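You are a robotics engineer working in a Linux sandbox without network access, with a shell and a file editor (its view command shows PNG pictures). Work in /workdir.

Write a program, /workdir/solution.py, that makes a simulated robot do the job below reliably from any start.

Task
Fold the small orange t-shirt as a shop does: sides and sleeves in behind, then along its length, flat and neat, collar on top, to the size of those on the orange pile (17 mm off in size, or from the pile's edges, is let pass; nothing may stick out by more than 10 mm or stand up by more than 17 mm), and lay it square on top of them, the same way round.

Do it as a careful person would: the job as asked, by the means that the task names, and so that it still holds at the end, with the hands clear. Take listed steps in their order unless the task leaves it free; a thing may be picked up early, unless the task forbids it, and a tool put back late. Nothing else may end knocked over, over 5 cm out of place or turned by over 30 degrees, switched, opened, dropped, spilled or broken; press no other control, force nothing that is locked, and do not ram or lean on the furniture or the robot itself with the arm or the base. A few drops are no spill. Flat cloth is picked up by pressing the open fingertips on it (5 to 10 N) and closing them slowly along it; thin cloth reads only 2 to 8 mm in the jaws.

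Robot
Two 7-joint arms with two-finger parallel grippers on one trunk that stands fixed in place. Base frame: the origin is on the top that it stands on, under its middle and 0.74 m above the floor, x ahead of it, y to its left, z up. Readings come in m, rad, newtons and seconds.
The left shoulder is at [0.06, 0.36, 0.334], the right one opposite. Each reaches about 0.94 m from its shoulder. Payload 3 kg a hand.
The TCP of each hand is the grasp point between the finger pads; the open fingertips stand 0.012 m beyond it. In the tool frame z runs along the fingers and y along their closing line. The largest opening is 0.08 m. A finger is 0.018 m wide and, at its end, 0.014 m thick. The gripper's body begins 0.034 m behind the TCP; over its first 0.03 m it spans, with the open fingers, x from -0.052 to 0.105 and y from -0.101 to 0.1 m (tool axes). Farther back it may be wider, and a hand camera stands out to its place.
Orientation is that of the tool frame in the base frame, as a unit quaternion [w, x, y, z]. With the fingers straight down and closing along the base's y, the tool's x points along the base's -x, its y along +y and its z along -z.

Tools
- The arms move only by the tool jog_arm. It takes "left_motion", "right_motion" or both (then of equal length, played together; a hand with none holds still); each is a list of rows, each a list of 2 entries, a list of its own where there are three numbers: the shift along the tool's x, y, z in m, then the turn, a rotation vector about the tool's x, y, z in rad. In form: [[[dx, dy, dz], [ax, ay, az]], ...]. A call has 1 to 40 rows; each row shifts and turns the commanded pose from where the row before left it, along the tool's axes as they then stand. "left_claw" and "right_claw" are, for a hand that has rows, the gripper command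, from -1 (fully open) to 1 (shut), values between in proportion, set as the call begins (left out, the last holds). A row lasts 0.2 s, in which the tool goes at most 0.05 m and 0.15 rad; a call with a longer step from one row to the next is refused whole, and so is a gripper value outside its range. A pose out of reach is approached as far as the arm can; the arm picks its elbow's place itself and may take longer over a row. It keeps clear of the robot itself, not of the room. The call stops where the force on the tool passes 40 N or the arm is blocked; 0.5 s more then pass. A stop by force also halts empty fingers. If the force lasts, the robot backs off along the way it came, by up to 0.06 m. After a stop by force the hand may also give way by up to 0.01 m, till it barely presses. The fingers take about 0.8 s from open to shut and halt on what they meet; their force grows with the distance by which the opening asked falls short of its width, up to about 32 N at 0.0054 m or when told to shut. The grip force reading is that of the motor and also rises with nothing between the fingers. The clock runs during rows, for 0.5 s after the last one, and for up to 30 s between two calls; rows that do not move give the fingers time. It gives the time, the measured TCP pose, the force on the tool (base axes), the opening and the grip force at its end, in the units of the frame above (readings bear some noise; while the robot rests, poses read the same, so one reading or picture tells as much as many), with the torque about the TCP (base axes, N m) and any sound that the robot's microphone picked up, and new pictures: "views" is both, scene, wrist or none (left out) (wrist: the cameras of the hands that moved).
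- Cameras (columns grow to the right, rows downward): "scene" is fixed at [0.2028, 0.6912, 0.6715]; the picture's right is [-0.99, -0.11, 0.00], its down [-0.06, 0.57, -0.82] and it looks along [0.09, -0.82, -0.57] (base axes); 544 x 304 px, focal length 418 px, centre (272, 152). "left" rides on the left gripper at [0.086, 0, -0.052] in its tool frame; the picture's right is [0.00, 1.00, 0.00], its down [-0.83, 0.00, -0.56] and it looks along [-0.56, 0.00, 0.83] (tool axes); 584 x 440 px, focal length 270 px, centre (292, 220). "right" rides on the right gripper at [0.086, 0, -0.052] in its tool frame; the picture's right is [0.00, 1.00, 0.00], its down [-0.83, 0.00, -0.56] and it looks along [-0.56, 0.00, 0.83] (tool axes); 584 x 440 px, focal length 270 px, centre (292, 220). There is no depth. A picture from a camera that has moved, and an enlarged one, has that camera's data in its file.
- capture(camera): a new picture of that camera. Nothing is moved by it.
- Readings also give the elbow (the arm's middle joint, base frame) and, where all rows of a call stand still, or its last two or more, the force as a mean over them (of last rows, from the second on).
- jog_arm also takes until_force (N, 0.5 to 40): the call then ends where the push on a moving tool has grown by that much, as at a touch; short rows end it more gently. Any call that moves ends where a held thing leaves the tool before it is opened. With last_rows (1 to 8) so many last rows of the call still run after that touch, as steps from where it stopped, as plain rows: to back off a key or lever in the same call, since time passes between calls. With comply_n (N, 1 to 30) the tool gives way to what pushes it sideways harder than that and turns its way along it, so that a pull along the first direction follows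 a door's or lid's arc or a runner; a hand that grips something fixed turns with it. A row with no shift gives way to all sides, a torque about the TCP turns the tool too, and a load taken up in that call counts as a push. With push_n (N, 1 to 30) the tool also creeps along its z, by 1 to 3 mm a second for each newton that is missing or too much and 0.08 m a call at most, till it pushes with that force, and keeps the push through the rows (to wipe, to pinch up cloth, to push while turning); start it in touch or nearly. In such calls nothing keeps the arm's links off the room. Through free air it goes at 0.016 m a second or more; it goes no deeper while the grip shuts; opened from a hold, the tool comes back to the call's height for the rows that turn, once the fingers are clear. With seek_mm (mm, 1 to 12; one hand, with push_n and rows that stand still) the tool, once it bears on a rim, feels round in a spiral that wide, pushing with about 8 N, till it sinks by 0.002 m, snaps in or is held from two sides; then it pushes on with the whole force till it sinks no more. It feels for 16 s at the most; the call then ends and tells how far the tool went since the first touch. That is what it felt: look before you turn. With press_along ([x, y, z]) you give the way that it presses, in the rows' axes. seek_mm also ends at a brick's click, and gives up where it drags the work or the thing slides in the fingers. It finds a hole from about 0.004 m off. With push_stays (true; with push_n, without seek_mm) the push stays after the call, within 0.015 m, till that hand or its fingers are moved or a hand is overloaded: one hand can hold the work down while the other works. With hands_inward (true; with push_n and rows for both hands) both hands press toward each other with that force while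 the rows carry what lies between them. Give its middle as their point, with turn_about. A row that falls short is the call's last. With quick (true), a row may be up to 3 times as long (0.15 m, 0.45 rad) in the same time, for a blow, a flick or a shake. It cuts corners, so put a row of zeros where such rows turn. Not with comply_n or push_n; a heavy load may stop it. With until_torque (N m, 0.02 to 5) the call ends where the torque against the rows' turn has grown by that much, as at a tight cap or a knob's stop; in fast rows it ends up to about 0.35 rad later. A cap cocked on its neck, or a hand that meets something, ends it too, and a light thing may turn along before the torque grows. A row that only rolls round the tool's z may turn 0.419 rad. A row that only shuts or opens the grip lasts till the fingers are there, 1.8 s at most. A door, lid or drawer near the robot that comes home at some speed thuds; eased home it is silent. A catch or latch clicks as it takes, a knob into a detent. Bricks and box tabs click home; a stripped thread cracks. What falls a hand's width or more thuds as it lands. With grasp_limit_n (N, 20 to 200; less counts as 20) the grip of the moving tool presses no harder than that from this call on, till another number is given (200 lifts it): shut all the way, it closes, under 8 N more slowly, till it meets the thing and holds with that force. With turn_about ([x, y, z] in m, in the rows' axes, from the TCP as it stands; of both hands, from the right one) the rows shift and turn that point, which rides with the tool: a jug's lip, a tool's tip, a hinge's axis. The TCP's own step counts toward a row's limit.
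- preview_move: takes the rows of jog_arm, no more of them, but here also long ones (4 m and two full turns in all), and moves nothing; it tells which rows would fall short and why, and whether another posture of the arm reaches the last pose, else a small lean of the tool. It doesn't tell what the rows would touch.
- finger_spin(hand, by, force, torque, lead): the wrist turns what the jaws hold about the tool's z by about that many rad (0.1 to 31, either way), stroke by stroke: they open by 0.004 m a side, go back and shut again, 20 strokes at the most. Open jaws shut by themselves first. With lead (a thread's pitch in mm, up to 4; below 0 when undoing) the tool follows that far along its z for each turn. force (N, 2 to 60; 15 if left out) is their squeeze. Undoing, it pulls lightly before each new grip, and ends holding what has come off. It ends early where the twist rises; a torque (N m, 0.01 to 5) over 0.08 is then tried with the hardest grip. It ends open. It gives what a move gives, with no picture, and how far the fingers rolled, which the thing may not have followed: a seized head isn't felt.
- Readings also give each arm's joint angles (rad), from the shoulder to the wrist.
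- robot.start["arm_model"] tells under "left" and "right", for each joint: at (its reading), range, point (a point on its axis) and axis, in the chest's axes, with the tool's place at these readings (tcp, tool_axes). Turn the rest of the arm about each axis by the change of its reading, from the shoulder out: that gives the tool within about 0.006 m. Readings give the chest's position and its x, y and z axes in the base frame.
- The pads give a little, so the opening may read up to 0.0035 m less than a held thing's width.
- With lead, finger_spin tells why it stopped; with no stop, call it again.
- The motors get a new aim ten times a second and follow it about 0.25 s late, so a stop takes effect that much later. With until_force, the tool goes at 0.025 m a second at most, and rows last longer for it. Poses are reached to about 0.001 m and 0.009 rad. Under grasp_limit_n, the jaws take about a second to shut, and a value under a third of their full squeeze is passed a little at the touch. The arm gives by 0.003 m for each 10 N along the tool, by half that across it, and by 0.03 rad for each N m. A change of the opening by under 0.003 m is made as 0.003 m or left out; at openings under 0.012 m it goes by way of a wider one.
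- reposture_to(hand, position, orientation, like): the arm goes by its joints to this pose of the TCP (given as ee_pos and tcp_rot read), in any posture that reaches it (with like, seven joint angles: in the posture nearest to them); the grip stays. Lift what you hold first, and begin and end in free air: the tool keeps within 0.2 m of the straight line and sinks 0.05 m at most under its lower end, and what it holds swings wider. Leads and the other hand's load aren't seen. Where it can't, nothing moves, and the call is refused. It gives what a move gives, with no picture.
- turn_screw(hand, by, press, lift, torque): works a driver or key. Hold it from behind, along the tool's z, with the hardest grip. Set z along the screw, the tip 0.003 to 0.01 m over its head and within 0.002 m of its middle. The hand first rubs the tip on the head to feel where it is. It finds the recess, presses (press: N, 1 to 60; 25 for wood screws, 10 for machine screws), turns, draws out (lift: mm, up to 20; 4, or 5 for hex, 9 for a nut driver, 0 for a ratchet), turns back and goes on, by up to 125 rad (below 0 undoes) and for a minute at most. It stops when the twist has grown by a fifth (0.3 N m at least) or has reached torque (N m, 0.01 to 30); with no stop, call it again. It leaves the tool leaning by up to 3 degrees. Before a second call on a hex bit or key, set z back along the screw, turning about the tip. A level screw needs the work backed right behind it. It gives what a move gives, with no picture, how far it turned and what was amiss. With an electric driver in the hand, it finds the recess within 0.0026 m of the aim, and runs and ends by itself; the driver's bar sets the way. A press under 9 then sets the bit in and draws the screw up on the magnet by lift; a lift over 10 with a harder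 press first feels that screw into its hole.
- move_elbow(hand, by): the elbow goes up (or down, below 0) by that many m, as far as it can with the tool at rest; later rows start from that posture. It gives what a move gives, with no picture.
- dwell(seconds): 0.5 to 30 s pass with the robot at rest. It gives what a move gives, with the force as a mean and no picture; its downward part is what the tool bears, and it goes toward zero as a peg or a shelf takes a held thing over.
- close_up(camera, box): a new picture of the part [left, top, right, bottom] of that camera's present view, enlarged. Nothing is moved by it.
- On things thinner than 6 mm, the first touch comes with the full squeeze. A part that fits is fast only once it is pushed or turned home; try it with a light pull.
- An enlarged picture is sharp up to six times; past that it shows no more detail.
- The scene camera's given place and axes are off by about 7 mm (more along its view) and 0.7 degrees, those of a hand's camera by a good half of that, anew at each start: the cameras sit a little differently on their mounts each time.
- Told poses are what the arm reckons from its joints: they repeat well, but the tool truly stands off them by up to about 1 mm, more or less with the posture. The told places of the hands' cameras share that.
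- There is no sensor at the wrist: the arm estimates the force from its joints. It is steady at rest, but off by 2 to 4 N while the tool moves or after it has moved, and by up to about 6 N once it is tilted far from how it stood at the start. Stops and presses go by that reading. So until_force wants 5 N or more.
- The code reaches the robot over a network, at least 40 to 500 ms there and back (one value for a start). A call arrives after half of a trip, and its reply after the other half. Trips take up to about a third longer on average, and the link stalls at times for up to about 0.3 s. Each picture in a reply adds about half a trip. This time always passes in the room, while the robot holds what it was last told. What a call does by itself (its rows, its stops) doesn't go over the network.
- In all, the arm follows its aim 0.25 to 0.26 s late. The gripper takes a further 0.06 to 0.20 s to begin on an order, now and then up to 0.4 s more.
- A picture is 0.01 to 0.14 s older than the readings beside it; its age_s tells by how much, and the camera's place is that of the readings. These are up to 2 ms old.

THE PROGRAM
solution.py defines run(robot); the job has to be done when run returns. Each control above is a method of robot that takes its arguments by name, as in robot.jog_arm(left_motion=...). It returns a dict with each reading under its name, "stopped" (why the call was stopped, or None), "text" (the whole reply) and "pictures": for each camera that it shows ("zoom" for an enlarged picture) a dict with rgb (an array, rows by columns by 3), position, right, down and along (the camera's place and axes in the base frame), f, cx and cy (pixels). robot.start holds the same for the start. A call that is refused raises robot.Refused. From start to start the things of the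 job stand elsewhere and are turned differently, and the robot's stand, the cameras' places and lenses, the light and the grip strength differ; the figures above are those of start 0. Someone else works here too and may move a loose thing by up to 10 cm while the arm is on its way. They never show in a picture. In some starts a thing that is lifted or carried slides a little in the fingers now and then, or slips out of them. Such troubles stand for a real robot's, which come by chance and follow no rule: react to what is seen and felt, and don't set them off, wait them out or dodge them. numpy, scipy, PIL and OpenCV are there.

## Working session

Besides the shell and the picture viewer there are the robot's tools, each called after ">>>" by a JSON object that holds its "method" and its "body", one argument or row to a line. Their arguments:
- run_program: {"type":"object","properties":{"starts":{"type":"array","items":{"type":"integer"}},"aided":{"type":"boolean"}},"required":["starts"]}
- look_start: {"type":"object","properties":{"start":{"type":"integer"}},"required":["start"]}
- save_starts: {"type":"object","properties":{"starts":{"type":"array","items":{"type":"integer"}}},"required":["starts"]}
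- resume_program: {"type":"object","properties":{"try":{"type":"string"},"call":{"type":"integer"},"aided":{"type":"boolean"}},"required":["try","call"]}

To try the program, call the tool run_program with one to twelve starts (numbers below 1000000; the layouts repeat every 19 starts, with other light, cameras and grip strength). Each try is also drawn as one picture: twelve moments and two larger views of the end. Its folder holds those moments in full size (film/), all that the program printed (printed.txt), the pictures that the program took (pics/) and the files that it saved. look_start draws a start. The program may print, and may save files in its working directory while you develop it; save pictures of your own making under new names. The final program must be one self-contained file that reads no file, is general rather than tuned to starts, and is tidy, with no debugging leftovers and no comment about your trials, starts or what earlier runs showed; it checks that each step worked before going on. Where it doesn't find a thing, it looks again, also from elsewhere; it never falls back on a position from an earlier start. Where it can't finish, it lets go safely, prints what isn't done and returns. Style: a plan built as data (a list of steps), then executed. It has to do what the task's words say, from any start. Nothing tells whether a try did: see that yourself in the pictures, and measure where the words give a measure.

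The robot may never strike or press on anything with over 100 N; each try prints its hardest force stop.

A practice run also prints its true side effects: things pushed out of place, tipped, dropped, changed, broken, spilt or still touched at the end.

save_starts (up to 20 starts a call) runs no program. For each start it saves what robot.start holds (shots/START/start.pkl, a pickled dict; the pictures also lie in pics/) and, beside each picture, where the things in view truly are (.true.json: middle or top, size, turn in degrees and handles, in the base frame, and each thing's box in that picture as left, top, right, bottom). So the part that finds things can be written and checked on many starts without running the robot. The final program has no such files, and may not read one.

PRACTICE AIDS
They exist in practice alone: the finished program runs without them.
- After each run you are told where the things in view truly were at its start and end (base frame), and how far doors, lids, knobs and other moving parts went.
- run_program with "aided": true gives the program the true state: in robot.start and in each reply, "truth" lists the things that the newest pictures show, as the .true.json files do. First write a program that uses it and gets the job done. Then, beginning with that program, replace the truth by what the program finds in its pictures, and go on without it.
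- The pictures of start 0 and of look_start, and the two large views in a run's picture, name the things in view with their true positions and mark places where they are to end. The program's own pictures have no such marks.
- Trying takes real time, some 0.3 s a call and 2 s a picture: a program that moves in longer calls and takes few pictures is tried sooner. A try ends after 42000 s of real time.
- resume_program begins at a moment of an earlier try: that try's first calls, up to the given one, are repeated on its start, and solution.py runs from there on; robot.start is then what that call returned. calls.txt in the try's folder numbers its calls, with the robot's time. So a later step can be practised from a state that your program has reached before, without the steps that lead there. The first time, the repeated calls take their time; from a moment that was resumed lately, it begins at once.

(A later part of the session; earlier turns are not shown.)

```bash
cd /workdir; sed -n 1,520p src/c_job.py
```

```text
# ---------------------------------------------------------------- the job

LENGTH = 0.425               # the flat shirt, from hem to collar
HALF_BODY = 0.155            # ... from its middle to a side seam
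HALF_SPAN = 0.25             # ... and to the tip of a sleeve
SLEEVE_ALONG = 0.315         # from the hem to the tip of a sleeve
HEM_GRIP, SLEEVE_GRIP = 0.018, 0.315  # from the hem to the hands that hold one side
SHOULDER_IN = 0.184          # from the tip of a sleeve to where the side fold meets the shoulder
DIAGONAL = 0.52              # from the tip of a sleeve to the far corner of the hem
LEAST_HANG = 0.487           # of the shirt that is held by one of these
BITE = 0.027                 # of cloth from an edge that a pinch takes in
ALL_PLIES = 0.004            # in the jaws, at least, with the shirt and its folded side between them
FOLD_ROUND = 0.009           # by which a side fold bulges beyond its line
HALF_GRIP = 0.071            # from the folded shirt's middle to each of the hands that hold one end
PILE_X = (0.55, 0.59)        # where both hands reach the pile
SPREAD = 0.015               # by which the folded shirt widens while it hangs
BOARD_HALF = 0.115           # of the board under the pile, across
HIGHEST = 0.082              # of the shirt on the pile
TRAILING = 31                # the bearing in which the shirt is drawn out from the right hand

HANGING = point(0.15, -0.28, 0.63)
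PARKED = {LEFT: (point(0.62, 0.08, 0.32), facing(-30)),
          RIGHT: (point(0.03, -0.60, 0.30), facing(-20))}

Step = namedtuple("Step", "name action again_from")
Corner = namedtuple("Corner", "tip way angle is_cuff")
Flat = namedtuple("Flat", "frame hem_corner sleeve_tip fault")


class Job:
    """What is known of the table, and where the work is to be done on it."""

    def __init__(self, robot):
        self.rig = Rig(robot, table_angle=45.0)
        self.table_edge = None       # y of the open edge
        self.clear_to = None         # x up to which the table is needed
        self.site = None             # hem's middle of the flat shirt, toward the collar
        self.strip_site = None       # the same once both sides are folded
        self.pile = None
        self.pushed = 0.0            # how far the board is from its own place
        self.lead = None             # the corner to pick up next if no sleeve's end shows
        self.by_cuff = False         # whether the shirt was picked up by a sleeve's end that showed
        self.hang = None             # from the right hand down to the shirt's lowest corner
        self.drawing_yaw = None      # of that hand, for this corner to trail
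        self.drawings = 0            # how often the shirt has been drawn out by the present hold
        self.flat = None             # the shirt as last seen flat
        self.layings = 0             # how often it has been laid along the first fold
        self.packet = None           # fold's middle of the folded shirt, toward the collar
        self.on_pile = False

    def choose_sites(self, table_end):
        """Work as near the open edge as may be, where both arms have room, and leave room for the pile."""
        self.clear_to = min(0.58, table_end - 0.18)
        edge, end = max(self.table_edge, -0.39), self.clear_to
        sleeve = Frame(point(end - 0.405, edge + 0.022), 171)
        self.site = Frame(sleeve.at(-SLEEVE_ALONG, HALF_SPAN), sleeve.angle)
        self.strip_site = Frame(point(end - 0.11, edge + 0.10), 180)

    @property
    def half_strip(self):
        """From the shirt's middle to where its sides are folded."""
        return (self.pile.width - SPREAD) / 2

    def park(self, *hands):
        for hand in hands:
            if np.linalg.norm(self.rig.position(hand) - PARKED[hand][0]) > 0.01:
                self.rig.travel(hand, *PARKED[hand])

    def on_table(self, place, margin=0.04):
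        return point(place[0], max(place[1], self.table_edge + margin), place[2])

    def see_shirt(self, hand, centre, half, height, yaw, slant=0.0, z=0.006):
        """Look for the shirt at a place; where it isn't seen, once more from higher up."""
        try:
            return find_shirt(self.rig.look(hand, centre, half, height, yaw, slant), self.pile, centre, z)
        except Setback:
            return find_shirt(self.rig.look(hand, centre, 0.45, 0.5, yaw, slant), self.pile, centre, z)

    def see_pile(self):
        """Find the pile anew from straight above it, widening the view if it has gone."""
        for half, height in ((0.2, 0.34), (0.4, 0.5), (0.2, 0.34)):
            frame = self.pile.frame
            found = find_pile(self.rig.look(LEFT, frame.origin, half, height, frame.angle - 90), frame.angle)
            if found is not None:
                self.pile = found
                if span(found.frame.origin - frame.origin) < 0.04:
                    return found
        raise Setback("the pile is not in view")


def survey(job):
    """Find the mat, the table's edge and the pile, and choose where to fold."""
    rig = job.rig
    rig.shift({hand: [0 * UP] for hand in HANDS}, opening=0.08)
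    job.park(RIGHT)
    for centre in (point(0.40, -0.18), point(0.55, -0.12), point(0.45, -0.28)):
        picture = rig.look(LEFT, centre, 0.6, 0.55, -90)
        job.pile = find_pile(picture)
        if job.pile is not None:
            break
    else:
        raise Setback("the pile is not in view")
    angle, job.table_edge, table_end = find_mat(picture)
    if abs(angle) > 2:
        rig.axes = turn(UP, angle) @ rig.axes
        raise Setback("the table stands turned")
    job.choose_sites(table_end)
    job.park(LEFT)


def align_cameras(job):
    """Find how far each hand's camera is off its told place: turned about, it shows the table shifted."""
    rig = job.rig
    for hand, centre, yaws in ((LEFT, point(0.36, -0.26), (-135, 45)), (RIGHT, point(0.3, -0.2), (100, -80))):
        pictures, rotations = zip(*[(rig.look(hand, centre, 0.3, 0.3, yaw), rig.rotation(hand)) for yaw in yaws])
        error = np.linalg.lstsq((rotations[0] - rotations[1])[:2], shift_between(*pictures), rcond=None)[0]
        if np.linalg.norm(error) > 0.014:
            raise Setback("the shirt moved between two pictures")
        rig.camera_error[hand] += error
        job.park(LEFT)


def find_heap(job):
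    return job.see_shirt(RIGHT, point(0.24, -0.2), 0.45, 0.52, 0)


def bring_into_reach(job):
    """If the shirt lies at the robot's foot, press on it and slide it out onto the mat."""
    rig, goal = job.rig, point(0.205, -0.16)
    middle = find_heap(job).middle
    if middle[0] < goal[0] - 0.02:
        lead = 0.03 * heading(bearing(goal - middle))
        rig.travel(RIGHT, level(middle + lead, 0.16), facing(bearing(lead)))
        rig.move({RIGHT: [(level(middle + lead, 0.07), None)]})
        rig.move({RIGHT: [(level(middle + lead, 0.025), None)]}, step=0.005, until_force=8)
        rig.press([RIGHT], 6)
        rig.move({RIGHT: [(level(goal + lead, rig.position(RIGHT)[2]), None)]}, step=0.015, push_n=6)
        rig.shift({RIGHT: [0.12 * UP]})


def can_pinch(job, points):
    """Which of these places the right hand gets to, clear of the edge, the robot and the pile."""
    def beyond(place, distance):
        return np.linalg.norm(points[..., :2] - place[:2], axis=-1) > distance

    shoulder = job.rig.shoulder(RIGHT)
    return ((points[..., 1] > job.table_edge + 0.012) & beyond(point(0, 0), 0.17)
            & beyond(shoulder, 0.295) & ~beyond(shoulder, 0.73) & beyond(job.pile.frame.origin, 0.19))


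def choose_corner(job, shirt):
    """The tip of a sleeve if one shows; else the corner last noted, or the one farthest out."""
    allowed = can_pinch(job, shirt.points)
    if not allowed.any():
        raise Setback("the shirt lies out of reach")
    for tip, way, side in shirt.cuffs():
        if can_pinch(job, tip):
            return Corner(tip, heading(bearing(way) - 20 * side), 90, True)
    if job.lead is not None:
        near = allowed & (np.linalg.norm(shirt.points - job.lead.tip[:2], axis=1) < 0.035)
        if near.any():
            return job.lead._replace(tip=shirt.tip(job.lead.way, near)[0])
    offsets = shirt.points[allowed] - shirt.middle[:2]
    tip, way = shirt.tip(heading(bearing(max(offsets, key=span))), allowed)
    return Corner(tip, way, shirt.angle_at(tip), False)


def pick_up(job):
    """Lift the shirt by one corner with the right hand."""
    rig = job.rig
    shirt = find_heap(job)
    centre = point(min(shirt.middle[0], 0.3), shirt.middle[1])
    size = np.abs(shirt.points - centre[:2]).max()
    shirt = job.see_shirt(RIGHT, centre, 1.2 * size + 0.07, min(0.2 + 1.2 * size, 0.52), 0, z=0.003)
    job.lead = tip, way, _, job.by_cuff = choose_corner(job, shirt)
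    yaw = max(closing_yaw(way, -15), -82)
    rig.travel(RIGHT, level(tip, 0.12), facing(yaw))
    rig.pinch_corner(RIGHT, tip, way, yaw)
    job.lead, job.drawings = None, 0
    rig.move({RIGHT: [(level(tip, 0.1), None), (level(shirt.middle, 0.35), None)]})


def hang_up(job):
    job.park(LEFT)
    job.rig.travel(RIGHT, HANGING, facing(yaw_of(job.rig.rotation(RIGHT))))


def push_board(job, distance):
    """Slide the board with the pile away from the robot, or toward it, by its edge."""
    rig, start = job.rig, job.pile.frame
    way = np.sign(distance) * start.across
    yaw, lean, z, play = (bearing(-way), 33, 0.017, 0.034) if job.on_pile else (start.angle + 90, 8, 0.0155, 0.031)
    rotation = leaning(facing(yaw), -way, lean)
    begin = start.origin - (BOARD_HALF + 0.04) * way + z * UP
    end = begin + (play + abs(distance)) * way
    hand = LEFT
    if job.on_pile and distance > 0 and not rig.reaches(LEFT, begin + 0.14 * UP, rotation):
        hand = RIGHT
        job.park(LEFT)
    rig.travel(hand, begin + 0.14 * UP, rotation)
    rig.move({hand: [(begin + 0.06 * UP, rotation)]})
    if rig.move({hand: [(begin, None)]}, step=0.005, until_force=12):
        rig.shift({hand: [0.12 * UP]})
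        raise Setback("the fingers met something beside the board")
    rig.move({hand: [(end, None)]}, step=0.012)
    rig.shift({hand: [-0.02 * way, -0.03 * way + 0.15 * UP]})
    if hand == RIGHT:
        job.park(RIGHT)
    job.pile = job.pile._replace(frame=Frame(start.origin + abs(distance) * way, start.angle))
    job.pushed += (job.see_pile().frame.origin - start.origin) @ start.across


def room_lacking(job):
    """How far the board must slide for the hands to clear the pile at the hem."""
    frame = job.pile.frame
    nearest = min(frame.at(end * job.pile.length / 2, -job.pile.width / 2)[0] for end in (-1, 1))
    return (job.clear_to - nearest) / frame.across[0]


def make_room(job):
    if room_lacking(job) > 0:
        job.see_pile()
        if room_lacking(job) > 0.005:
            push_board(job, room_lacking(job) + 0.005)
        if room_lacking(job) > 0.015:
            raise Setback("the pile is still in the way")
    job.park(LEFT)


def see_hanging(job):
    """Find the shirt's lowest corner, and how the hand must be turned for it to trail."""
    rig, hand = job.rig, job.rig.position(RIGHT)
    pictures = [rig.picture(LEFT, level(hand, 0.13) + 0.33 * heading(side), facing(side + 180, 56), [150, 160, 434, 440])
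                for side in (20, -25)]
    rig.check_grips()
    lowest = find_lowest(pictures, hand)
    yaw = yaw_of(rig.rotation(RIGHT)) + TRAILING - bearing(lowest - hand) + (0, 40)[job.drawings]
    job.hang, job.drawing_yaw = hand[2] - lowest[2], np.clip(wrap(yaw - 105) + 105, -75, 195)
    job.park(LEFT)


def draw_out(job):
    """Lower the hanging shirt on a shallow path, so that its lowest corner trails behind."""
    rig, hand, touch = job.rig, facing(job.drawing_yaw), point(0.38, -0.19)
    start, end = (touch + min(job.hang / (DIAGONAL - 0.02), 1) * (place - touch)
                  for place in (point(0.54, -0.09, 0.6), job.on_table(point(0.1, -0.35, 0.19))))
    rig.travel(RIGHT, HANGING, hand)
    rig.move({RIGHT: [(start, hand)]}, calm=True, rest=2)
    rig.move({RIGHT: [(level(start + ahead * (end - start), start[2] + down * (end - start)[2]), hand)
                      for ahead, down in ((0.25, 0.1), (0.5, 0.3), (0.75, 0.6), (1, 1))]})
    job.drawings += 1


def see_corner(job, hand, guess, toward, yaw):
    """The outermost corner of the cloth toward a bearing."""
    shirt = job.see_shirt(hand, guess, 0.2, 0.3, yaw, slant=18)
    tip, way = shirt.tip(heading(toward), shirt.points[:, 0] < max(job.clear_to, shirt.middle[0]))
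    if tip[1] < job.table_edge + 0.012:
        raise Setback("the corner hangs over the table's edge")
    way = heading(toward + np.clip(wrap(bearing(way) - toward), -35, 35))
    return Corner(tip, way, shirt.angle_at(tip), any(span(tip - cuff.tip) < 0.03 for cuff in shirt.cuffs()))


def take_hem_corner(job):
    """Pinch the trailing corner. Where that is a sleeve's end, the shirt is to be picked up by it instead."""
    corner = see_corner(job, LEFT, point(0.4, -0.17), TRAILING, -59)
    gap = span(corner.tip - job.rig.position(RIGHT))
    if job.hang > LEAST_HANG and (corner.angle > 135 or gap < 0.32) and job.drawings == 1:
        return hang_up
    if gap < 0.27 or corner.is_cuff and not (job.by_cuff and job.hang > LEAST_HANG):
        job.lead = corner
        raise Setback("the right hand does not hold a sleeve's end")
    job.rig.pinch_corner(LEFT, corner.tip, corner.way, closing_yaw(corner.way, -59))


def lay_doubled(job):
    """Stretch the diagonal and lay the shirt down doubled, with a free sleeve trailing."""
    rig, line, way = job.rig, heading(-82), heading(8)
    gap = min(np.linalg.norm(rig.position(LEFT) - rig.position(RIGHT)), 0.37)
    start, twist = point(0.21, -0.07, 0.38), closing_yaw(line, max(job.drawing_yaw, 0)) + 10
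    turned = {LEFT: facing(-12), RIGHT: facing(twist - 10)}
    rig.follow([{LEFT: (place, facing(yaw)), RIGHT: (place + gap * heading(toward), facing(yaw + twist))}
                for place, yaw, toward in ((point(0.42, -0.08, 0.24), -50, -140), (point(0.36, -0.06, 0.36), -30, -115),
                                           (start, -10, -82))])
    for hand in HANDS:
        rig.raise_elbow(hand)
    rig.move({RIGHT: [(start + 0.45 * line, None)]}, step=0.005, until_force=6)
    gap = span(rig.position(RIGHT) - rig.position(LEFT)) - 0.015
    path = [level(start + ahead * way, z) for ahead, z in ((0.0, 0.33), (0.06, 0.29), (0.17, 0.2))]
    rig.move({LEFT: [(place, turned[LEFT]) for place in path + [point(0.47, -0.06, 0.12)]],
              RIGHT: [(place + gap * line, turned[RIGHT]) for place in path]
              + [(point(0.46, -0.44, 0.12), turned[RIGHT])]}, step=0.035)
    rig.move({RIGHT: [(job.on_table(point(0.44, -0.42, 0.045)), None)]}, step=0.035)
    rig.release({RIGHT: 0.005 * line}, opening=0.04)
    rig.raise_elbow(LEFT)


def take_other_sleeve(job):
    """Pinch the trailing sleeve. Where the left hand holds something else, the shirt is to be picked up by it anew."""
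    corner = see_corner(job, RIGHT, point(0.25, -0.16), 151, 40)
    if job.hang < LEAST_HANG or span(corner.tip - job.rig.position(LEFT)) < 0.2:
        job.lead = corner
        raise Setback("the left hand does not hold the hem's corner")
    job.rig.pinch_corner(RIGHT, corner.tip, corner.way, closing_yaw(corner.way, 40))


def lay_flat(job):
    """Hang the shirt by one side, lay it out and fold that side over in the same sweep."""
    rig, site = job.rig, job.site
    upright = facing(site.angle - 180)
    grips = {LEFT: (HEM_GRIP, HALF_BODY - BITE), RIGHT: (SLEEVE_GRIP, HALF_SPAN - BITE)}
    drop = HALF_SPAN - HALF_BODY
    # Turning the sleeve keeps the collar from curling under.
    twists = {LEFT: 0, RIGHT: 55}
    # Way left to its place in the spread shirt, height, lean and part of the turn of the hand that has the sleeve.
    sweep = [(0.343, 0.515, 0, 1), (0.583, 0.505, 0, 1), (0.583, 0.465, 0, 1), (0.458, 0.425, 0, 1),
             (0.253, 0.31, 10, 1), (0.115, 0.215, 24, 0.4)]
    stations = [{hand: (site.at(grips[hand][0], grips[hand][1] - short + lower * min(short / 0.25, 1), z - lower),
                        leaning(facing(site.angle - 180 + part * twists[hand]), -site.across, lean * (hand == RIGHT)))
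                 for hand, lower in ((LEFT, drop), (RIGHT, 0.0))} for short, z, lean, part in sweep]
    # Place across the shirt, height and lean of the left hand and of the right while they fold.
    hem_end, sleeve_end = (2 * job.half_strip - 2 * FOLD_ROUND - grips[hand][1] for hand in HANDS)
    fold = [((0.095, 0.085, 0), (0.137, 0.175, 28)), ((0.10, 0.05, 0), (0.115, 0.135, 26)),
            ((0.08, 0.045, 3), (0.035, 0.11, 18)), ((hem_end + 0.01, 0.033, 6), (sleeve_end + 0.03, 0.065, 15)),
            ((hem_end, 0.024, 8), (sleeve_end, 0.028, 15))]
    stations += [{hand: (site.at(grips[hand][0], across, z), leaning(upright, -site.across, lean))
                  for hand, (across, z, lean) in zip(HANDS, row)} for row in fold]
    rise = {hand: (level(0.7 * rig.position(hand) + 0.3 * stations[0][hand][0], 0.18), None) for hand in HANDS}
    rig.follow([rise] + stations[:2], rest=1)
    rig.follow(stations[2:], step=0.032)
    rig.release({hand: -0.02 * site.across for hand in HANDS})
    job.layings = 0


def read_flat(job, shirt):
    """Measure the shirt that lies with one side folded; `fault` tells what is wrong with it."""
    site = job.site
    hem, _ = shirt.ends(site, 0.05)
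    fold = shirt.edge(site, 1, hem + 0.04, hem + 0.32)
    frame = Frame(site.at(hem, fold.offset + fold.slope * hem - job.half_strip),
                  site.angle - np.degrees(np.arctan(fold.slope)))
    hem, top = shirt.ends(frame, 0.06)
    frame = Frame(frame.at(hem, 0), frame.angle)
    seam = shirt.edge(frame, -1, 0.05, 0.18)
    corner = np.array(frame.local(shirt.tip(heading(frame.angle + 135))[0]))
    sleeve = np.array(frame.local(shirt.tip(heading(frame.angle + 70))[0]))
    along, across = frame.local(shirt.view.points)
    chest = (along > 0.13) & (along < 0.31) & (np.abs(across + 0.01) < 0.06)
    faults = {
        "it lies face up": (shirt.view.blueness[chest] > -0.25).mean() > 0.03,
        "its length is off": abs(top - hem - LENGTH) > 0.025,
        "the fold is crooked": fold.wobble > 0.012 or abs(seam.slope) > 0.16,
        "the fold is off its line": abs(seam.offset + 0.12 * seam.slope + HALF_BODY) > 0.022,
        "the hem's corner is tucked in": span(corner - (0.0, seam.offset)) > 0.028,
        "the sleeve is not spread": span(sleeve - (SLEEVE_ALONG, seam.offset + 0.3 * seam.slope - 0.1)) > 0.04}
    return Flat(frame, corner, sleeve, ", ".join(fault for fault, found in faults.items() if found))


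def see_flat(job):
    job.park(RIGHT)
    shirt = job.see_shirt(LEFT, job.site.at(0.2, -0.06), 0.3, 0.48, -90)
    job.flat = read_flat(job, shirt)
    hem, sleeve = job.flat.frame.at(*job.flat.hem_corner), job.flat.frame.at(*job.flat.sleeve_tip)
    if not 0.22 < span(sleeve - hem) < 0.39 or min(hem[1], sleeve[1]) < job.table_edge - 0.025:
        raise Setback("the shirt has not opened out")
    return shirt, sleeve


def pinch_side(job, place, yaw):
    """Pinch the free side: with the left hand at the hem's corner, with the right at a place."""
    frame = job.flat.frame
    grips = {LEFT: (job.on_table(frame.at(*job.flat.hem_corner + (HEM_GRIP, 0.007)), 0.008), facing(frame.angle + 180)),
             RIGHT: (job.on_table(place, 0.008), facing(frame.angle + yaw))}
    job.rig.approach({hand: (place + 0.12 * UP, rotation) for hand, (place, rotation) in grips.items()})
    job.rig.pinch(grips)


def take_shoulder(job):
    """Pinch the hem's corner, and the shoulder where the free side is to be folded."""
    shirt, sleeve = see_flat(job)
    if not job.flat.fault:
        return take_free_side
    pinch_side(job, shirt.round_from(sleeve, -SHOULDER_IN)[0] - 0.014 * job.flat.frame.along, 0)


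def lay_folded(job):
    """Hang the shirt taut by that side and lay it on its other face, with the side folded on top."""
    rig, site, edge = job.rig, job.site, job.half_strip
    hem_end = 2 * edge - 2 * FOLD_ROUND - (HALF_BODY - BITE)

    def station(hem, shoulder, along=0.392):
        """By each hand's place across the shirt, its height and its lean."""
        return {hand: (site.at(along, across, z), leaning(facing(site.angle + yaw), -site.across, lean))
                for hand, along, yaw, (across, z, lean) in ((LEFT, HEM_GRIP, -180, hem), (RIGHT, along, 0, shoulder))}

    lift = [((edge - 0.22, 0.14, 0), (edge - 0.2, 0.12, 0), 0.375), ((edge - 0.2, 0.34, 0), (edge - 0.2, 0.3, 0)),
            ((edge - 0.3, 0.45, 0), (edge - 0.3, 0.41, 0)), ((edge - 0.47, 0.45, 0), (edge - 0.47, 0.41, 0))]
    sweep = [((edge - 0.47, 0.43, 0), (edge - 0.47, 0.39, 0)), ((edge - 0.40, 0.39, 0), (edge - 0.41, 0.35, 0)),
             ((edge - 0.255, 0.29, 0), (edge - 0.28, 0.26, 8)), ((edge - 0.115, 0.185, 0), (edge - 0.15, 0.16, 18)),
             ((edge - 0.025, 0.115, 0), (edge - 0.06, 0.085, 22)), ((edge + 0.008, 0.082, 0), (edge - 0.018, 0.05, 22)),
             ((edge + 0.013, 0.05, 0), (edge - 0.004, 0.034, 22)), ((edge - 0.007, 0.045, 3), (edge - 0.004, 0.03, 22)),
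             ((hem_end + 0.01, 0.033, 6), (edge - 0.009, 0.024, 22), 0.39), ((hem_end, 0.024, 8), (edge - 0.012, 0.022, 22), 0.388)]
    rig.follow([station(*row) for row in lift], step=0.04, rest=4)
    rig.follow([station(*row) for row in sweep], step=0.03)
    rig.release({LEFT: -0.02 * site.across, RIGHT: 0.012 * site.along})
    job.layings += 1


def take_free_side(job):
    """Check that the shirt lies flat and face down, and pinch the hem's corner and the sleeve of the other side."""
    see_flat(job)
    frame, _, sleeve, fault = job.flat
    if fault and job.layings >= 3:
        raise Setback(fault)
    if fault:
        return take_shoulder
    pinch_side(job, frame.at(*sleeve + (-0.006, 0.008)), 180)


def fold_second_side(job):
    """Draw the shirt to the table's edge by the held side, then fold that side over."""
    rig, site = job.rig, job.strip_site
    upright, paths = facing(site.angle - 180), {}
    for hand, along, lean, height, tuck in ((LEFT, HEM_GRIP, 15, 0.028, 0.009), (RIGHT, SLEEVE_GRIP, 30, 0.042, 0.008)):
        across = job.flat.frame.local(rig.position(hand))[1]
        line = job.half_strip - FOLD_ROUND - tuck
        radius = -across - (BITE - 0.007) - line
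        paths[hand] = [(level(rig.position(hand), 0.025), None), (site.at(along, -line - radius, 0.025), upright)]
        for part in np.linspace(0, 1, 7)[1:]:
            z = 0.02 + 0.8 * radius * np.sin(np.pi * part) + (height - 0.02) * part
            paths[hand].append((site.at(along, -line - radius * np.cos(np.pi * part), z),
                                leaning(upright, site.across, lean * part)))
    rig.move(paths, step=0.028)
    rig.release({hand: 0.022 * site.across for hand in HANDS})


def read_strip(shirt, guess, length):
    """Frame (at the end nearer the pile), length and width of the shirt with both sides in."""
    begin, _ = shirt.ends(guess, 0.04)
    left, right = (shirt.edge(guess, side, begin + 0.03, begin + length - 0.05) for side in (-1, 1))
    slope, offset = (left.slope + right.slope) / 2, (left.offset + right.offset) / 2
    frame = Frame(guess.at(begin, offset + slope * begin), guess.angle - np.degrees(np.arctan(slope)))
    begin, end = shirt.ends(frame, 0.06)
    width = right.offset - left.offset + (right.slope - left.slope) * length / 2
    return Frame(frame.at(begin, 0), frame.angle), end - begin, width


def fold_hem_up(job):
    """With both hands, fold the hem over toward the collar to the length of the pile."""
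    rig = job.rig
    job.park(RIGHT)
    shirt = job.see_shirt(LEFT, job.strip_site.at(0.2, 0), 0.26, 0.42, -90, z=0.01)
    frame, length, width = read_strip(shirt, job.strip_site, LENGTH)
    if not -0.03 < width - 2 * job.half_strip < 0.02:
        raise Setback(f"the sides are folded to a width of {width:.3f} m")
    rig.approach(abreast(frame, 0.012, 0.13, 0.11, -6))
    rig.pinch(abreast(frame, 0.012, 0.002, HALF_GRIP, -6), opening=0.048, least=ALL_PLIES)
    drawn, end = Frame(frame.at(-0.08, 0), frame.angle), length - 0.06
    rig.follow([abreast(frame, 0.012, 0.032, HALF_GRIP), abreast(drawn, 0.012, 0.032, HALF_GRIP)]
               + [abreast(drawn, end / 2 * (1 - np.cos(np.pi * part)), 0.028 + 0.12 * np.sin(np.pi * part) + 0.014 * part,
                          HALF_GRIP, lean=5) for part in np.linspace(0, 1, 9)[1:]], step=0.032)
    rig.release({hand: 0.035 * frame.along for hand in HANDS})
    job.packet = Frame(drawn.at(length / 2, 0), frame.angle)
    job.park(RIGHT)


def see_packet(job, yaw):
    """Frame (at its fold) of the folded shirt on the mat."""
    shirt = job.see_shirt(LEFT, job.packet.at(0.11, 0), 0.19, 0.32, yaw, z=0.015)
    frame, length, width = read_strip(shirt, job.packet, job.pile.length)
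    if abs(length - LENGTH / 2) > 0.025 or abs(width - job.pile.width) > 0.025:
        raise Setback(f"the folded shirt measures {length:.3f} by {width:.3f} m")
    return frame


def turn_packet(job):
    """Press the spread fingers on the folded shirt and turn it, so that its fold points as the pile's collars do."""
    rig, frame, half = job.rig, see_packet(job, -90), 0.071
    start, goal = Frame(frame.at(0.098, 0), frame.angle - 90), Frame(point(0.275, -0.22), 186)
    rig.approach(abreast(start, 0, 0.115, 0.11))
    rig.follow([abreast(start, 0, z, half) for z in (0.075, 0.037)], step=0.02)
    rig.press(HANDS, 6)
    heights = {hand: rig.position(hand)[2] for hand in HANDS}
    stations = [abreast(start.toward(goal, part), 0, 0, half) for part in np.linspace(0, 1, 13)[1:]]
    rig.follow([{hand: (level(place, heights[hand]), rotation) for hand, (place, rotation) in poses.items()}
                for poses in stations], step=0.015, push_n=6)
    rig.shift({LEFT: [0.04 * UP, 0.1 * UP], RIGHT: [0.04 * UP, 0.1 * UP - 0.07 * goal.across]})
    job.packet = Frame(goal.turned(90).at(-0.098, 0), 270)
    job.park(RIGHT)


def fetch_board(job):
    """Bring the pile to where both hands reach it, as near its own place as may be."""
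    for _ in range(3):
        frame = job.see_pile().frame
        goal = np.clip(frame.origin[0] - job.pushed * frame.across[0], *PILE_X)
        if abs(frame.origin[0] - goal) < 0.02:
            return
        push_board(job, (goal - frame.origin[0]) / frame.across[0])
    raise Setback("the pile did not come within reach")


def take_fold(job):
    """Pinch the fold near both its ends."""
    rig, frame = job.rig, see_packet(job, 0).turned(180)
    rig.approach(abreast(frame, -0.003, 0.14, HALF_GRIP + 0.03, 7))
    rig.pinch(abreast(frame, -0.003, 0.006, HALF_GRIP, 7), opening=0.04, least=ALL_PLIES)
    job.packet = frame.turned(180)


def lay_on_pile(job):
    """Hang the shirt by its fold and sweep it onto the pile, collar first, so that it turns face up."""
    rig, frame, pile = job.rig, job.packet.turned(180), job.pile.frame
    end = 0.031 - job.pile.length / 2
    lift = [(0.025, 0.07), (0.06, 0.14), (0.11, 0.21), (0.13, 0.26)]
    sweep = [(0.225, 0.27), (0.18, 0.245), (0.116, 0.205), (0.06, 0.155), (0.021, 0.115), (0.0, 0.09)]
    rig.follow([abreast(frame, -back, z, HALF_GRIP) for back, z in lift]
               + [abreast(Frame(frame.at(-0.1, 0.07), frame.angle), 0, 0.3, HALF_GRIP, lean=4),
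```

```bash
cd /workdir; sed -n 520,660p src/c_job.py; echo ------; cat src/z_hook.py; echo -----; cat src/t_batch.py src/mk.sh; echo ----; cat src/t_late.py; echo ----; cat dev/mock.py; cat dev/lg.sh; cat dev/res.py; cat dev/e18.py
```

```text
               + [abreast(Frame(frame.at(-0.1, 0.07), frame.angle), 0, 0.3, HALF_GRIP, lean=4),
                  abreast(pile, end + sweep[0][0], 0.305, HALF_GRIP, lean=11)], step=0.035, rest=4)
    rig.follow([abreast(pile, end + ahead, z, HALF_GRIP, lean=11) for ahead, z in sweep], step=0.02)
    rig.release({hand: -0.03 * pile.along for hand in HANDS}, opening=0.034)
    job.on_pile = True
    rig.shift({RIGHT: [point(-0.15, -0.1)]})
    job.park(RIGHT)


def see_laid(job):
    frame = job.pile.frame
    return find_laid([job.rig.look(LEFT, frame.at(0, 0.045 * side), 0.26, 0.36, frame.angle - 90) for side in (-1, 1)], job.pile)


def tuck_in(job, side, along):
    """Push what sticks out at one side of the pile in with the flanks of the fingers."""
    rig, frame = job.rig, job.pile.frame
    hand, other = (LEFT, RIGHT)[::side]
    out = side * frame.across
    end = frame.at(np.clip(along, -0.07, 0.07), side * (job.pile.width / 2 + 0.009), PILE_TOP + 0.002)
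    job.park(other)
    rig.travel(hand, end + 0.045 * out + 0.1 * UP, facing(bearing(-out)))
    rig.move({hand: [(end + 0.045 * out, None)]}, opening=0.03)
    rig.move({hand: [(end, None)]}, step=0.01)
    rig.shift({hand: [0.02 * out, 0.02 * out + 0.12 * UP]})
    rig.shift({hand: [0 * UP]}, opening=0.08)
    job.park(RIGHT)


def pat_down(job, summit):
    """Press what stands up flat with the fingertips."""
    rig = job.rig
    rig.travel(LEFT, summit + 0.1 * UP, facing(job.pile.frame.angle - 180))
    rig.move({LEFT: [(summit + 0.02 * UP, None)]}, opening=0.014)
    rig.press([LEFT], 6)
    rig.shift({LEFT: [0.12 * UP]}, step=0.02)
    rig.shift({LEFT: [0 * UP]}, opening=0.08)


def check_pile(job):
    """Compare the shirt with the pile under it, and tidy what sticks out or stands up."""
    for _ in range(3):
        laid = see_laid(job)
        bulges = [(side, along) for side, (along, overhang) in zip((-1, 1), laid.sides) if overhang > 0.007]
        if not bulges and laid.summit[2] < HIGHEST:
            return
        for side, along in bulges:
            tuck_in(job, side, along)
        if not bulges:
            pat_down(job, laid.summit)
    see_laid(job)


def return_board(job):
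    for _ in range(3):
        if abs(job.pushed) < 0.038:
            break
        job.see_pile()
        push_board(job, -job.pushed)
    if abs(job.pushed) > 0.045:
        raise Setback("the board is not back in its place")
    job.park(LEFT)


PLAN = [
    Step("find the mat and the pile", survey, survey),
    Step("align the hands' cameras", align_cameras, align_cameras),
    Step("bring the shirt within reach", bring_into_reach, bring_into_reach),
    Step("pick it up by a sleeve", pick_up, bring_into_reach),
    Step("hang it up", hang_up, pick_up),
    Step("slide the pile out of the way", make_room, pick_up),
    Step("find its lowest corner", see_hanging, pick_up),
    Step("draw the shirt out", draw_out, pick_up),
    Step("take the corner of its hem", take_hem_corner, pick_up),
    Step("lay it down doubled", lay_doubled, pick_up),
    Step("take the other sleeve", take_other_sleeve, pick_up),
    Step("lay it flat and fold one side in", lay_flat, pick_up),
    Step("take it by the hem and the shoulder", take_shoulder, pick_up),
    Step("lay it face down with that side folded in", lay_folded, pick_up),
    Step("take the other side", take_free_side, pick_up),
    Step("fold the other side in", fold_second_side, pick_up),
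    Step("fold it along its length", fold_hem_up, pick_up),
    Step("turn the folded shirt", turn_packet, pick_up),
    Step("bring the pile within reach", fetch_board, fetch_board),
    Step("take the folded shirt by its fold", take_fold, pick_up),
    Step("lay it on the pile", lay_on_pile, pick_up),
    Step("check that it lies square", check_pile, pick_up),
    Step("slide the pile back", return_board, return_board),
]
MOST_REPEATS = 30
MOST_MISSES = 3              # in one step, before it is given up


def let_go(job):
    """Put down whatever is held in the middle of the table and take the hands away."""
    rig = job.rig
    spots = {LEFT: point(0.42, -0.1, 0.05), RIGHT: point(0.13, -0.26, 0.05)}
    for _ in range(3):
        try:
            free = [hand for hand in HANDS if hand not in rig.holding]
            for hand in free:
                rig.shift({hand: [0 * UP]}, opening=max(rig.now[hand + "_grip_width"], 0.02))
                rig.shift({hand: [max(0.2 - rig.position(hand)[2], 0) * UP]})
                rig.shift({hand: [0 * UP]}, opening=0.08)
            job.park(*free)
            if rig.holding:
                rig.move({hand: [(level(spots[hand], max(rig.position(hand)[2], 0.2)), None), (spots[hand], None)]
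                          for hand in rig.holding})
                rig.release({hand: 0 * UP for hand in rig.holding}, opening=0.05)
            return job.park(*HANDS)
        except Setback as setback:
            print("While letting go:", setback)


def run(robot):
    job = Job(robot)
    actions = [step.action for step in PLAN]
    index, repeats, misses = 0, 0, 0
    while index < len(PLAN):
        step = PLAN[index]
        try:
            back_to, misses = step.action(job), 0
        except Setback as setback:
            print(f"Could not {step.name}: {setback}.")
            back_to, misses = step.action, misses + 1
            if misses == MOST_MISSES or not isinstance(setback, Miss):
                let_go(job)
                back_to, misses = step.again_from, 0
        repeats += back_to is not None
        if repeats > MOST_REPEATS:
            let_go(job)
            print("Not done:", "; ".join(left.name for left in PLAN[index:]))
            return
        index = index + 1 if back_to is None else actions.index(back_to)
    print("The shirt is folded and lies on the pile.")
------


# ================================================================ DEVELOPMENT HOOK
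import pickle, time, traceback, builtins
np.set_printoptions(precision=3, suppress=True, linewidth=200)
DBG = dict(n=0, calls=0, step='', t0=time.time())
def log(*a):
    with open('log.txt', 'a') as f: builtins.print(*a, file=f)
def print(*a): log('PRINT', *a)
def _truth(rig):
    t = rig.now.get('truth') or []
    return t['things'] if isinstance(t, dict) else t
def _shirt(rig):
    for x in _truth(rig):
        if x['name'].startswith('small'):
            return 'open %.2f top %.3f corners %s' % (x['lies_open'], x['top_z'], str(np.array(x['own_corners'] + [x['neck']]) @ rig.axes).replace('\n', ''))
_call = Rig.call
def call(self, tool, **a):
    r = _call(self, tool, **a); DBG['calls'] += 1
    with open('poses.txt', 'a') as f: builtins.print(DBG['calls'], DBG['step'], tool, *[x for h in HANDS for x in (h[0].upper(), self.position(h), np.array(self.now[h + '_joint angles']).round(2), 'w', self.now[h + '_grip_width'], 'F', np.array(self.now[h + '_wrist_force']))], file=f)
    notes = [l for l in r['text'].split('\n') if 'out of reach' in l or 'stopped' in l]
    if tool == 'move_elbow': log('   elbow', DBG['calls'], np.array(self.now[a['hand'] + '_joint angles']).round(2))
    if notes: log('   note', DBG['calls'], tool, notes)
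    if tool == 'jog_arm' and ('push_n' in a and any(k.endswith('claw') for k in a) or 'until_force' in a):
        log('   touch', DBG['calls'], *[(h[0], self.position(h), self.now[h + '_grip_width'], self.now[h + '_wrist_force']) for h in HANDS if h + '_motion' in a], 'gap %.3f' % span(self.position(LEFT) - self.position(RIGHT)))
    if tool == 'close_up':
        DBG['n'] += 1; name = '%02d_%s' % (DBG['n'], DBG['step'])
        pickle.dump(dict(pic=r['pictures']['zoom'], truth=r.get('truth'), axes=self.axes, hands={h: self.position(h) for h in HANDS}), open(name + '.pkl', 'wb'))
        log('   pic', name, _shirt(self))
    return r
Rig.call = call
_stand = Rig.stand_on
def stand_on(self, grips, opening):
    _stand(self, grips, opening); log('   pinch', {h[0]: (p, round(wrap(yaw_of(R))), 'z%.4f' % self.position(h)[2]) for h, (p, R) in grips.items()})
Rig.stand_on = stand_on
_read_flat = read_flat
def read_flat(job, shirt):
    f = _read_flat(job, shirt); log('   flat', f.frame.origin, round(f.frame.angle, 1), f.hem_corner, f.sleeve_tip, f.fault); return f
_read_strip = read_strip
def read_strip(*a):
    f = _read_strip(*a); log('   strip', f[0].origin, round(f[0].angle, 1), np.array(f[1:])); return f
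_find_laid = find_laid
def find_laid(pictures, pile):
    f = _find_laid(pictures, pile); log('   laid', f.ends, np.array(f.sides).ravel(), 'summit', np.array(pile.frame.local(f.summit)), f.summit[2].round(3), 'pile', pile.frame.origin, round(pile.frame.angle), np.array(pile[1:3])); return f
_find_lowest = find_lowest
def find_lowest(pictures, hand):
    f = _find_lowest(pictures, hand); log('   lowest', f - hand, round(bearing(f - hand))); return f
_see_corner = see_corner
def see_corner(job, hand, *a):
    f = _see_corner(job, hand, *a); log('   corner', f.tip, round(bearing(f.way)), 'angle', round(f.angle), 'cuff', f.is_cuff, 'span %.3f' % span(f.tip - job.rig.position(HANDS[hand == LEFT])), 'yaw', round(job.drawing_yaw)); return f
_shift_between = shift_between
def shift_between(*a):
    f = _shift_between(*a); log('   shift', f); return f
def snap(job, name, cam='scene', box=None):
    DBG['n'] += 1; rig = job.rig
    r = _call(rig, 'capture', camera=cam) if box is None else _call(rig, 'close_up', camera=cam, box=box); DBG['calls'] += 1
    pickle.dump(dict(pic=next(iter(r['pictures'].values())), truth=r.get('truth'), axes=rig.axes), open('%02d_%s.pkl' % (DBG['n'], name), 'wb')); log('   snap', name, _shirt(rig))
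def side_view(job):
    R = facing(20, 35); cam = level(job.pile.frame.origin, 0.16) - 0.27 * heading(20)
    try: job.park(LEFT); job.rig.travel(RIGHT, cam - R @ Rig.CAMERA, R); snap(job, 'side', RIGHT, [120, 90, 464, 350]); job.park(RIGHT)
    except Setback as e: log('   side view failed', e)
def _state(job):
    def enc(v):
        if isinstance(v, Picture): return None
        if isinstance(v, Frame): return ('Frame', v.origin.tolist(), v.angle)
        if isinstance(v, tuple) and hasattr(v, '_fields'): return (type(v).__name__,) + tuple(enc(x) for x in v)
        return v.tolist() if isinstance(v, (np.ndarray, np.generic)) else v
    return {**{k: enc(v) for k, v in vars(job).items() if k != 'rig'}, 'holding': sorted(job.rig.holding), 'cam': {h: e.tolist() for h, e in job.rig.camera_error.items()}}
def _wrap(fn):
    def go(job):
        DBG['step'] = fn.__name__; rig = job.rig
        if RESUME and not DBG.get('resumed'):
            if fn.__name__ != RESUME[1]: return None
            DBG['resumed'] = True; DBG['calls'] = RESUME[0]
            def dec(v):
                if isinstance(v, tuple) and v[0] == 'Frame': return Frame(v[1], v[2])
                if isinstance(v, tuple): return globals()[v[0]](*(list(map(dec, v[1:])) + [None])[:len(globals()[v[0]]._fields)])
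                return np.array(v) if isinstance(v, list) else v
            st = dict(RESUME[2]); rig.holding = set(st.pop('holding')); rig.camera_error.update({h: np.array(e) for h, e in st.pop('cam', {}).items()})
            for k, v in st.items(): setattr(job, k, dec(v))
        log('STEP', fn.__name__, 'call', DBG['calls'], 't=%.0f' % rig.now['time_s'], 'real %.0f' % (time.time() - DBG['t0']), *[(h[0], rig.now[h + '_grip_width']) for h in sorted(rig.holding)])
        with open('states.txt', 'a') as f: builtins.print(DBG['calls'], fn.__name__, _state(job), file=f)
        if fn.__name__ in STOP_AT or time.time() - DBG['t0'] > REAL_LIMIT: raise StopIteration
        if fn.__name__ == 'return_board' and job.packet is not None: side_view(job)
        return fn(job)
    go.__name__ = fn.__name__
    return go
STOP_AT, REAL_LIMIT, RESUME = (), 1e9, None
_W = {s.action: _wrap(s.action) for s in PLAN}
for _f, _g in _W.items(): globals()[_f.__name__] = _g
PLAN = [Step(s.name, _W[s.action], _W[s.again_from]) for s in PLAN]
_run = run
def run(robot):
    if RESUME: robot.start['arm_model'] = AM
    try: _run(robot)
    except StopIteration: log('STOPPED')
    except Exception: log(traceback.format_exc()); raise
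    log('END real %.0f' % (time.time() - DBG['t0']))
-----

REAL_LIMIT = 4200
_let_go = let_go
def let_go(job):
    if DBG['step'] in ('fold_second_side', 'fold_hem_up', 'turn_packet', 'fetch_board', 'take_fold', 'lay_on_pile', 'check_pile', 'return_board'):
        snap(job, 'fail'); raise StopIteration
    _let_go(job)
#!/bin/bash
cd /workdir/src; cat a_core.py b_vision.py c_job.py "$@" > ../solution.py
----

def both(job, name):
    for h in HANDS: snap(job, name + h[0], h, [112, 150, 472, 420])
    log('   widths', [job.rig.now[h + '_grip_width'] for h in HANDS], job.rig.position(LEFT), job.rig.position(RIGHT))
def let_go(job):
    snap(job, 'fail'); raise StopIteration
class J: pass
WATCH = ('lay_on_pile', 'take_fold')
_shift, _grip = Rig.shift, Rig.grip
def release(rig, ways, opening=0.026):
    J.rig = rig; see = (lambda n: both(J, n)) if DBG['step'] in WATCH else (lambda n: None)
    see('held'); rig.holding -= set(ways)
    rig.shift({hand: [0 * UP] for hand in ways}, opening=opening, rest=1)
    rig.shift({hand: [way] for hand, way in ways.items()}, step=0.03); see('slipped')
    rig.shift({hand: [0.06 * UP] for hand in ways}, step=0.03)
    rig.shift({hand: [0.07 * UP] for hand in ways}, opening=0.08)
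Rig.release = release
def grip(rig, *a, **k):
    _grip(rig, *a, **k); J.rig = rig
    if DBG['step'] in WATCH: both(J, 'pinched')
Rig.grip = grip
----
import sys,os,pickle,numpy as np,cv2
from scipy.spatial.transform import Rotation as Rot
G={}; exec(open('/workdir/solution.py').read(),G); globals().update({k:G[k] for k in 'Arm point heading turn UP Frame level HANDS'.split()})
sys.path.insert(0,'/workdir/dev'); from tab import TAB
os.makedirs('/tmp/mock',exist_ok=True); os.chdir('/tmp/mock')
AX=turn(UP,45)
MAT={0:(-0.044,-0.311),1:(-0.005,-0.305),2:(0.099,-0.416),3:(0.106,-0.464),5:(0.109,-0.455),7:(0.055,-0.302),9:(0.058,-0.404),15:(0.107,-0.306),17:(0,-0.417),18:(-0.092,-0.36),11:(0.115,-0.356)}
def segd(a,b,c,d):
    u=np.linspace(0,1,12)[:,None]; return np.linalg.norm((a+u*(b-a))[:,None]-(c+u*(d-c))[None],axis=-1).min()
class Robot:
    class Refused(Exception): pass
    def __init__(s,k):
        s.start=pickle.load(open(f'/workdir/shots/{k}/start.pkl','rb')); s.k=k; s.t=0
        s.arm={h:Arm(s.start['arm_model'][h],np.array(s.start['chest position'])) for h in HANDS}
        s.q={h:np.array(s.start[h+'_joint angles']) for h in HANDS}; s.w={h:0.08 for h in HANDS}; s.pile=Frame(AX.T@level(TAB[k][1]),TAB[k][2]+45); s.worst={}
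    def reply(s,stopped=None):
        r=dict(stopped=stopped,text='',time_s=s.t)
        for h in HANDS:
            p,R,_,_=s.arm[h].forward(s.q[h]); r.update({h+'_joint angles':s.q[h],h+'_ee_pos':p,h+'_tcp_rot':np.roll(Rot.from_matrix(R).as_quat(),1),h+'_grip_width':s.w[h],h+'_wrist_force':[0,0,0]})
        return r
    def check(s):
        L={}; m={}
        for h in HANDS:
            p,R,P,_=s.arm[h].forward(s.q[h]); L[h]=[P[0],P[3],P[4],P[6],p-0.05*R[:,2]]
            m[h[0]+'lim']=np.minimum(s.q[h]-s.arm[h].low,s.arm[h].high-s.q[h]).min()
            m[h[0]+'pole']=min(segd(a,b,point(0,0,0),point(0,0,0.9)) for a,b in zip(L[h],L[h][1:]))-0.1
        m['arms']=min(segd(a,b,c,d) for a,b in zip(L['left'],L['left'][1:]) for c,d in zip(L['right'],L['right'][1:]))-0.14
        for k,v in m.items():
            if v<0.02:
                key=(G['DBG']['step'],k)
                if v<s.worst.get(key,(9,))[0]:
                    h='left' if k[0]=='l' else 'right'; s.worst[key]=(round(float(v),3),G['DBG']['calls'],(AX.T@s.arm[h].forward(s.q[h])[0]).round(2).tolist(),s.q[h].round(2).tolist())
    def jog_arm(s,**a):
        hs=[h for h in HANDS if h+'_motion' in a]; cmd={h:s.arm[h].forward(s.q[h])[:2] for h in hs}; p0=AX.T@s.arm[hs[0]].forward(s.q[hs[0]])[0]
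        assert len({len(a[h+'_motion']) for h in hs})==1 and len(a[hs[0]+'_motion'])<=40
        for i in range(len(a[hs[0]+'_motion']) if a.get('until_force')!=6 else 5):
            for h in hs:
                d,r=a[h+'_motion'][i]; assert np.linalg.norm(d)<=0.05 and np.linalg.norm(r)<=0.15
                p,R=cmd[h]; p=p+R@d; R=R@Rot.from_rotvec(r).as_matrix(); cmd[h]=p,R
                for j in range(4):
                    p1,R1,P,A=s.arm[h].forward(s.q[h]); J=np.vstack([np.cross(A,p1-P).T,A.T]); e=np.r_[p-p1,Rot.from_matrix(R@R1.T).as_rotvec()]
                    s.q[h]=s.q[h]+J.T@np.linalg.solve(J@J.T+1e-5*np.eye(6),e)
            s.check(); s.t+=0.2
        for h in hs:
            if h+'_claw' in a: assert -1<=a[h+'_claw']<=1; s.w[h]=max(0.004,0.04*(1-a[h+'_claw']))
        p1=AX.T@s.arm[hs[0]].forward(s.q[hs[0]])[0]
        if G['DBG']['step'] in('make_room','return_board','fetch_board') and p0[2]<0.02 and p1[2]<0.02 and np.linalg.norm(p1-p0)>0.03:
            d=level(p1-p0); s.pile=Frame(s.pile.origin+d*(1-0.031/np.linalg.norm(d)),s.pile.angle)
        s.t+=0.7; return s.reply('touch' if a.get('until_force')==6 else None)
    def reposture_to(s,hand,position,orientation,like=None):
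        if like is None: print('  no IK',G['DBG']['step'],hand,AX.T@position); raise s.Refused('x')
        q0=s.q[hand]
        for u in np.linspace(0,1,8): s.q[hand]=q0+u*(np.array(like)-q0); s.check()
        s.t+=4; return s.reply()
    def move_elbow(s,hand,by): 
        q=s.arm[hand].posture(*s.arm[hand].forward(s.q[hand])[:2]); print('  elbow',hand,G['DBG']['step'],s.q[hand].round(2),q is None or q.round(2))
        if q is not None: s.q[hand]=q
        return s.reply()
    def capture(s,camera): return s.close_up('left',[0,0,584,440])
    def close_up(s,camera,box):
        p,R,_,_=s.arm[camera].forward(s.q[camera]); z=584/(box[2]-box[0])
        pic=dict(position=p+R@[0.086,0,-0.052],right=R@[0,1,0],down=R@[-0.8265,0,-0.563],along=R@[-0.563,0,0.8265],f=270*z,cx=(292-box[0])*z,cy=(220-box[1])*z,rgb=np.full((int((box[3]-box[1])*z),584,3),150,np.uint8))
        P=G['Picture'](pic,AX)
        def poly(pts,c,f=lambda x:x): cv2.fillPoly(pic['rgb'],[f(np.round(P.pixels(np.array(pts))).astype(np.int32))],c)
        def rect(F,a0,a1,l0,l1,z,c): poly([F.at(a0,l0,z),F.at(a0,l1,z),F.at(a1,l1,z),F.at(a1,l0,z)],c)
        mx,my=MAT[s.k]; F=Frame(point(mx,my),0); O=(215,100,45)
        rect(F,0,0.6,0.042,0.2,0,(150,120,95)); rect(F,0,0.444,-0.354,0,0,(45,60,110))
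        rect(s.pile,-0.14,0.14,-0.115,0.115,0.006,(50,50,50)); rect(s.pile,-0.112,0.112,-0.093,0.093,0.032,O); rect(s.pile,-0.064,0.014,-0.05,0.05,0.046,(240,240,240))
        st=G['DBG']['step']; job=G.get('JOB')
        if st=='see_hanging': pic['rgb'][:]=150
        if st in('pick_up','bring_into_reach','align_cameras'):
            c=AX.T@level(TAB[s.k][0])
            if st=='pick_up' and c[0]<0.185: c=point(0.205,-0.16)
            F=Frame(c,-140); poly([F.at(*x) for x in((0.115,0.045),(0.08,0.045),(0,0.1),(-0.09,0),(0,-0.1),(0.095,-0.047),(0.115,-0.047))],O)
        if st=='take_hem_corner': F=Frame(point(0.43,-0.11),215); poly([F.at(*x) for x in((0,0),(0.15,0.06),(0.35,0),(0.15,-0.06))],O)
        if st=='take_opposite_corner': F=Frame(point(0.19,-0.26),35); poly([F.at(*x) for x in((0,0),(0.15,0.06),(0.3,0),(0.15,-0.06))],O)
        if st=='take_other_sleeve': poly([point(0.24,-0.15),point(0.45,-0.06),point(0.45,-0.35),point(0.3,-0.33)],O)
        if st in('take_shoulder','take_free_side'): poly([job.site.at(*x) for x in((0,0.093),(0,-0.15),(0.24,-0.15),(0.225,-0.21),(0.315,-0.25),(0.38,-0.15),(0.425,-0.05),(0.425,0.05),(0.40,0.093))],O)
        if st=='fold_hem_up': rect(job.strip_site,0,0.425,-0.092,0.092,0.01,O)
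        if st in('take_fold','turn_packet'): rect(job.packet,0,0.217,-0.092,0.092,0.018,O)
        if st=='check_pile':
            s.n=getattr(s,'n',0)+1
            if s.n<3: rect(s.pile,0.02,0.1,-0.115,0.115,0.06,O)
            if s.n==3: G['pat_down'](job,s.pile.at(-0.1,-0.08,0.087))
        if st=='see_hanging':
            H=G['HANGING']; a=[-80,10,100,190][s.k%4]; poly([H,H+point(0.03,-0.05,-0.3),H+0.06*heading(a)-0.51*UP,H+point(-0.03,0.07,-0.3)],O,cv2.convexHull)
        s.t+=0.5; return {**s.reply(),'pictures':{'zoom':pic}}
_i=G['Job'].__init__
def init(self,r): _i(self,r); G['JOB']=self
G['Job'].__init__=init
for k in map(int,sys.argv[1:]):
    if os.path.exists('log.txt'): os.remove('log.txt')
    r=Robot(k); G['run'](r); print(k,'t=%.0f'%r.t); [print('   ',*x) for x in r.worst.items()]; sys.stdout.flush(); os.system('grep PRINT log.txt | grep -v folded | uniq -c | head -5')
#!/bin/bash
for d in "$@"; do echo "#### $d"; sed -e 's/array//g; s/corners.*//; s/  */ /g; s/\[ /[/g; s/ \]/]/g; s/ real [0-9]*//' /workdir/runs/$d/log.txt | grep -v "^ pinch\|^ touch" | cut -c1-230; done
"usage: res.py run_dir call [stop_step ...]  -> dev build that resumes at that call"
import sys,os,subprocess
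d,call=sys.argv[1],sys.argv[2]
line=[l for l in open(f'/workdir/runs/{d}/states.txt') if l.split()[0]==call.split(':')[0] and (':' not in call or l.split()[1]==call.split(':')[1])][-1]
n,step,state=line.strip().split(' ',2)
state=state.replace('np.float64','float').replace('np.float32','float')
open('/tmp/res_tail.py','w').write('\n'+open('/workdir/dev/am.py').read()+f'\nRESUME=({n},{step!r},{state})\nSTOP_AT={tuple(sys.argv[3:])!r}\n')
subprocess.run(['/workdir/src/mk.sh','z_hook.py',*os.environ.get('X','').split(),'/tmp/res_tail.py']); print(n,step)
import sys,pickle,glob,re,numpy as np,cv2
G={}; exec(''.join(open('/workdir/src/'+f).read() for f in('a_core.py','b_vision.py','c_job.py')),G); globals().update(G)
sys.path.insert(0,'/workdir/dev'); from vw import mont
ims=[]
for run in sys.argv[1:]:
    st=[l for l in open(f'runs/{run}/states.txt') if l.split()[1]=='check_pile'][0].strip().split(' ',2)[2].replace('np.float64','float').replace('np.float32','float'); st=eval(st)
    p=st['pile']; pile=Pile(Frame(p[1][1],p[1][2]),p[2],p[3],None)
    ds=[pickle.load(open(f,'rb')) for f in sorted(glob.glob(f'runs/{run}/*check_pile.pkl'))[:2]]
    pics=[Picture(d['pic'],d['axes']) for d in ds]
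    for P in pics:
        R=P.basis@np.linalg.inv(np.array([[0,1,0],[-0.8265,0,-0.563],[-0.563,0,0.8265]]).T); P.position+=R@np.array(st['cam']['left'])
    along,across,h,view=find_relief(pics,pile.frame)
    t=ds[0]['truth']; t=t['things'] if isinstance(t,dict) else t
    inner=(abs(along)<0.08)&(abs(across)<0.06)
    print(run,[x['top_z'] for x in t if x['name'].startswith('small')],find_laid(pics,pile),'median',np.median(h[inner]),'max',h[inner].max())
    c=cv2.applyColorMap(np.clip((h-0.04)/0.06*255,0,255).astype(np.uint8),cv2.COLORMAP_JET)[...,::-1].copy()
    for o in(view.rgb.copy(),c):
        cv2.rectangle(o,(int((0.17-pile.width/2)/GRID),int((0.17-pile.length/2)/GRID)),(int((0.17+pile.width/2)/GRID),int((0.17+pile.length/2)/GRID)),(255,255,255),1); ims.append(o[::-1].copy())
mont(ims,6,300)
```

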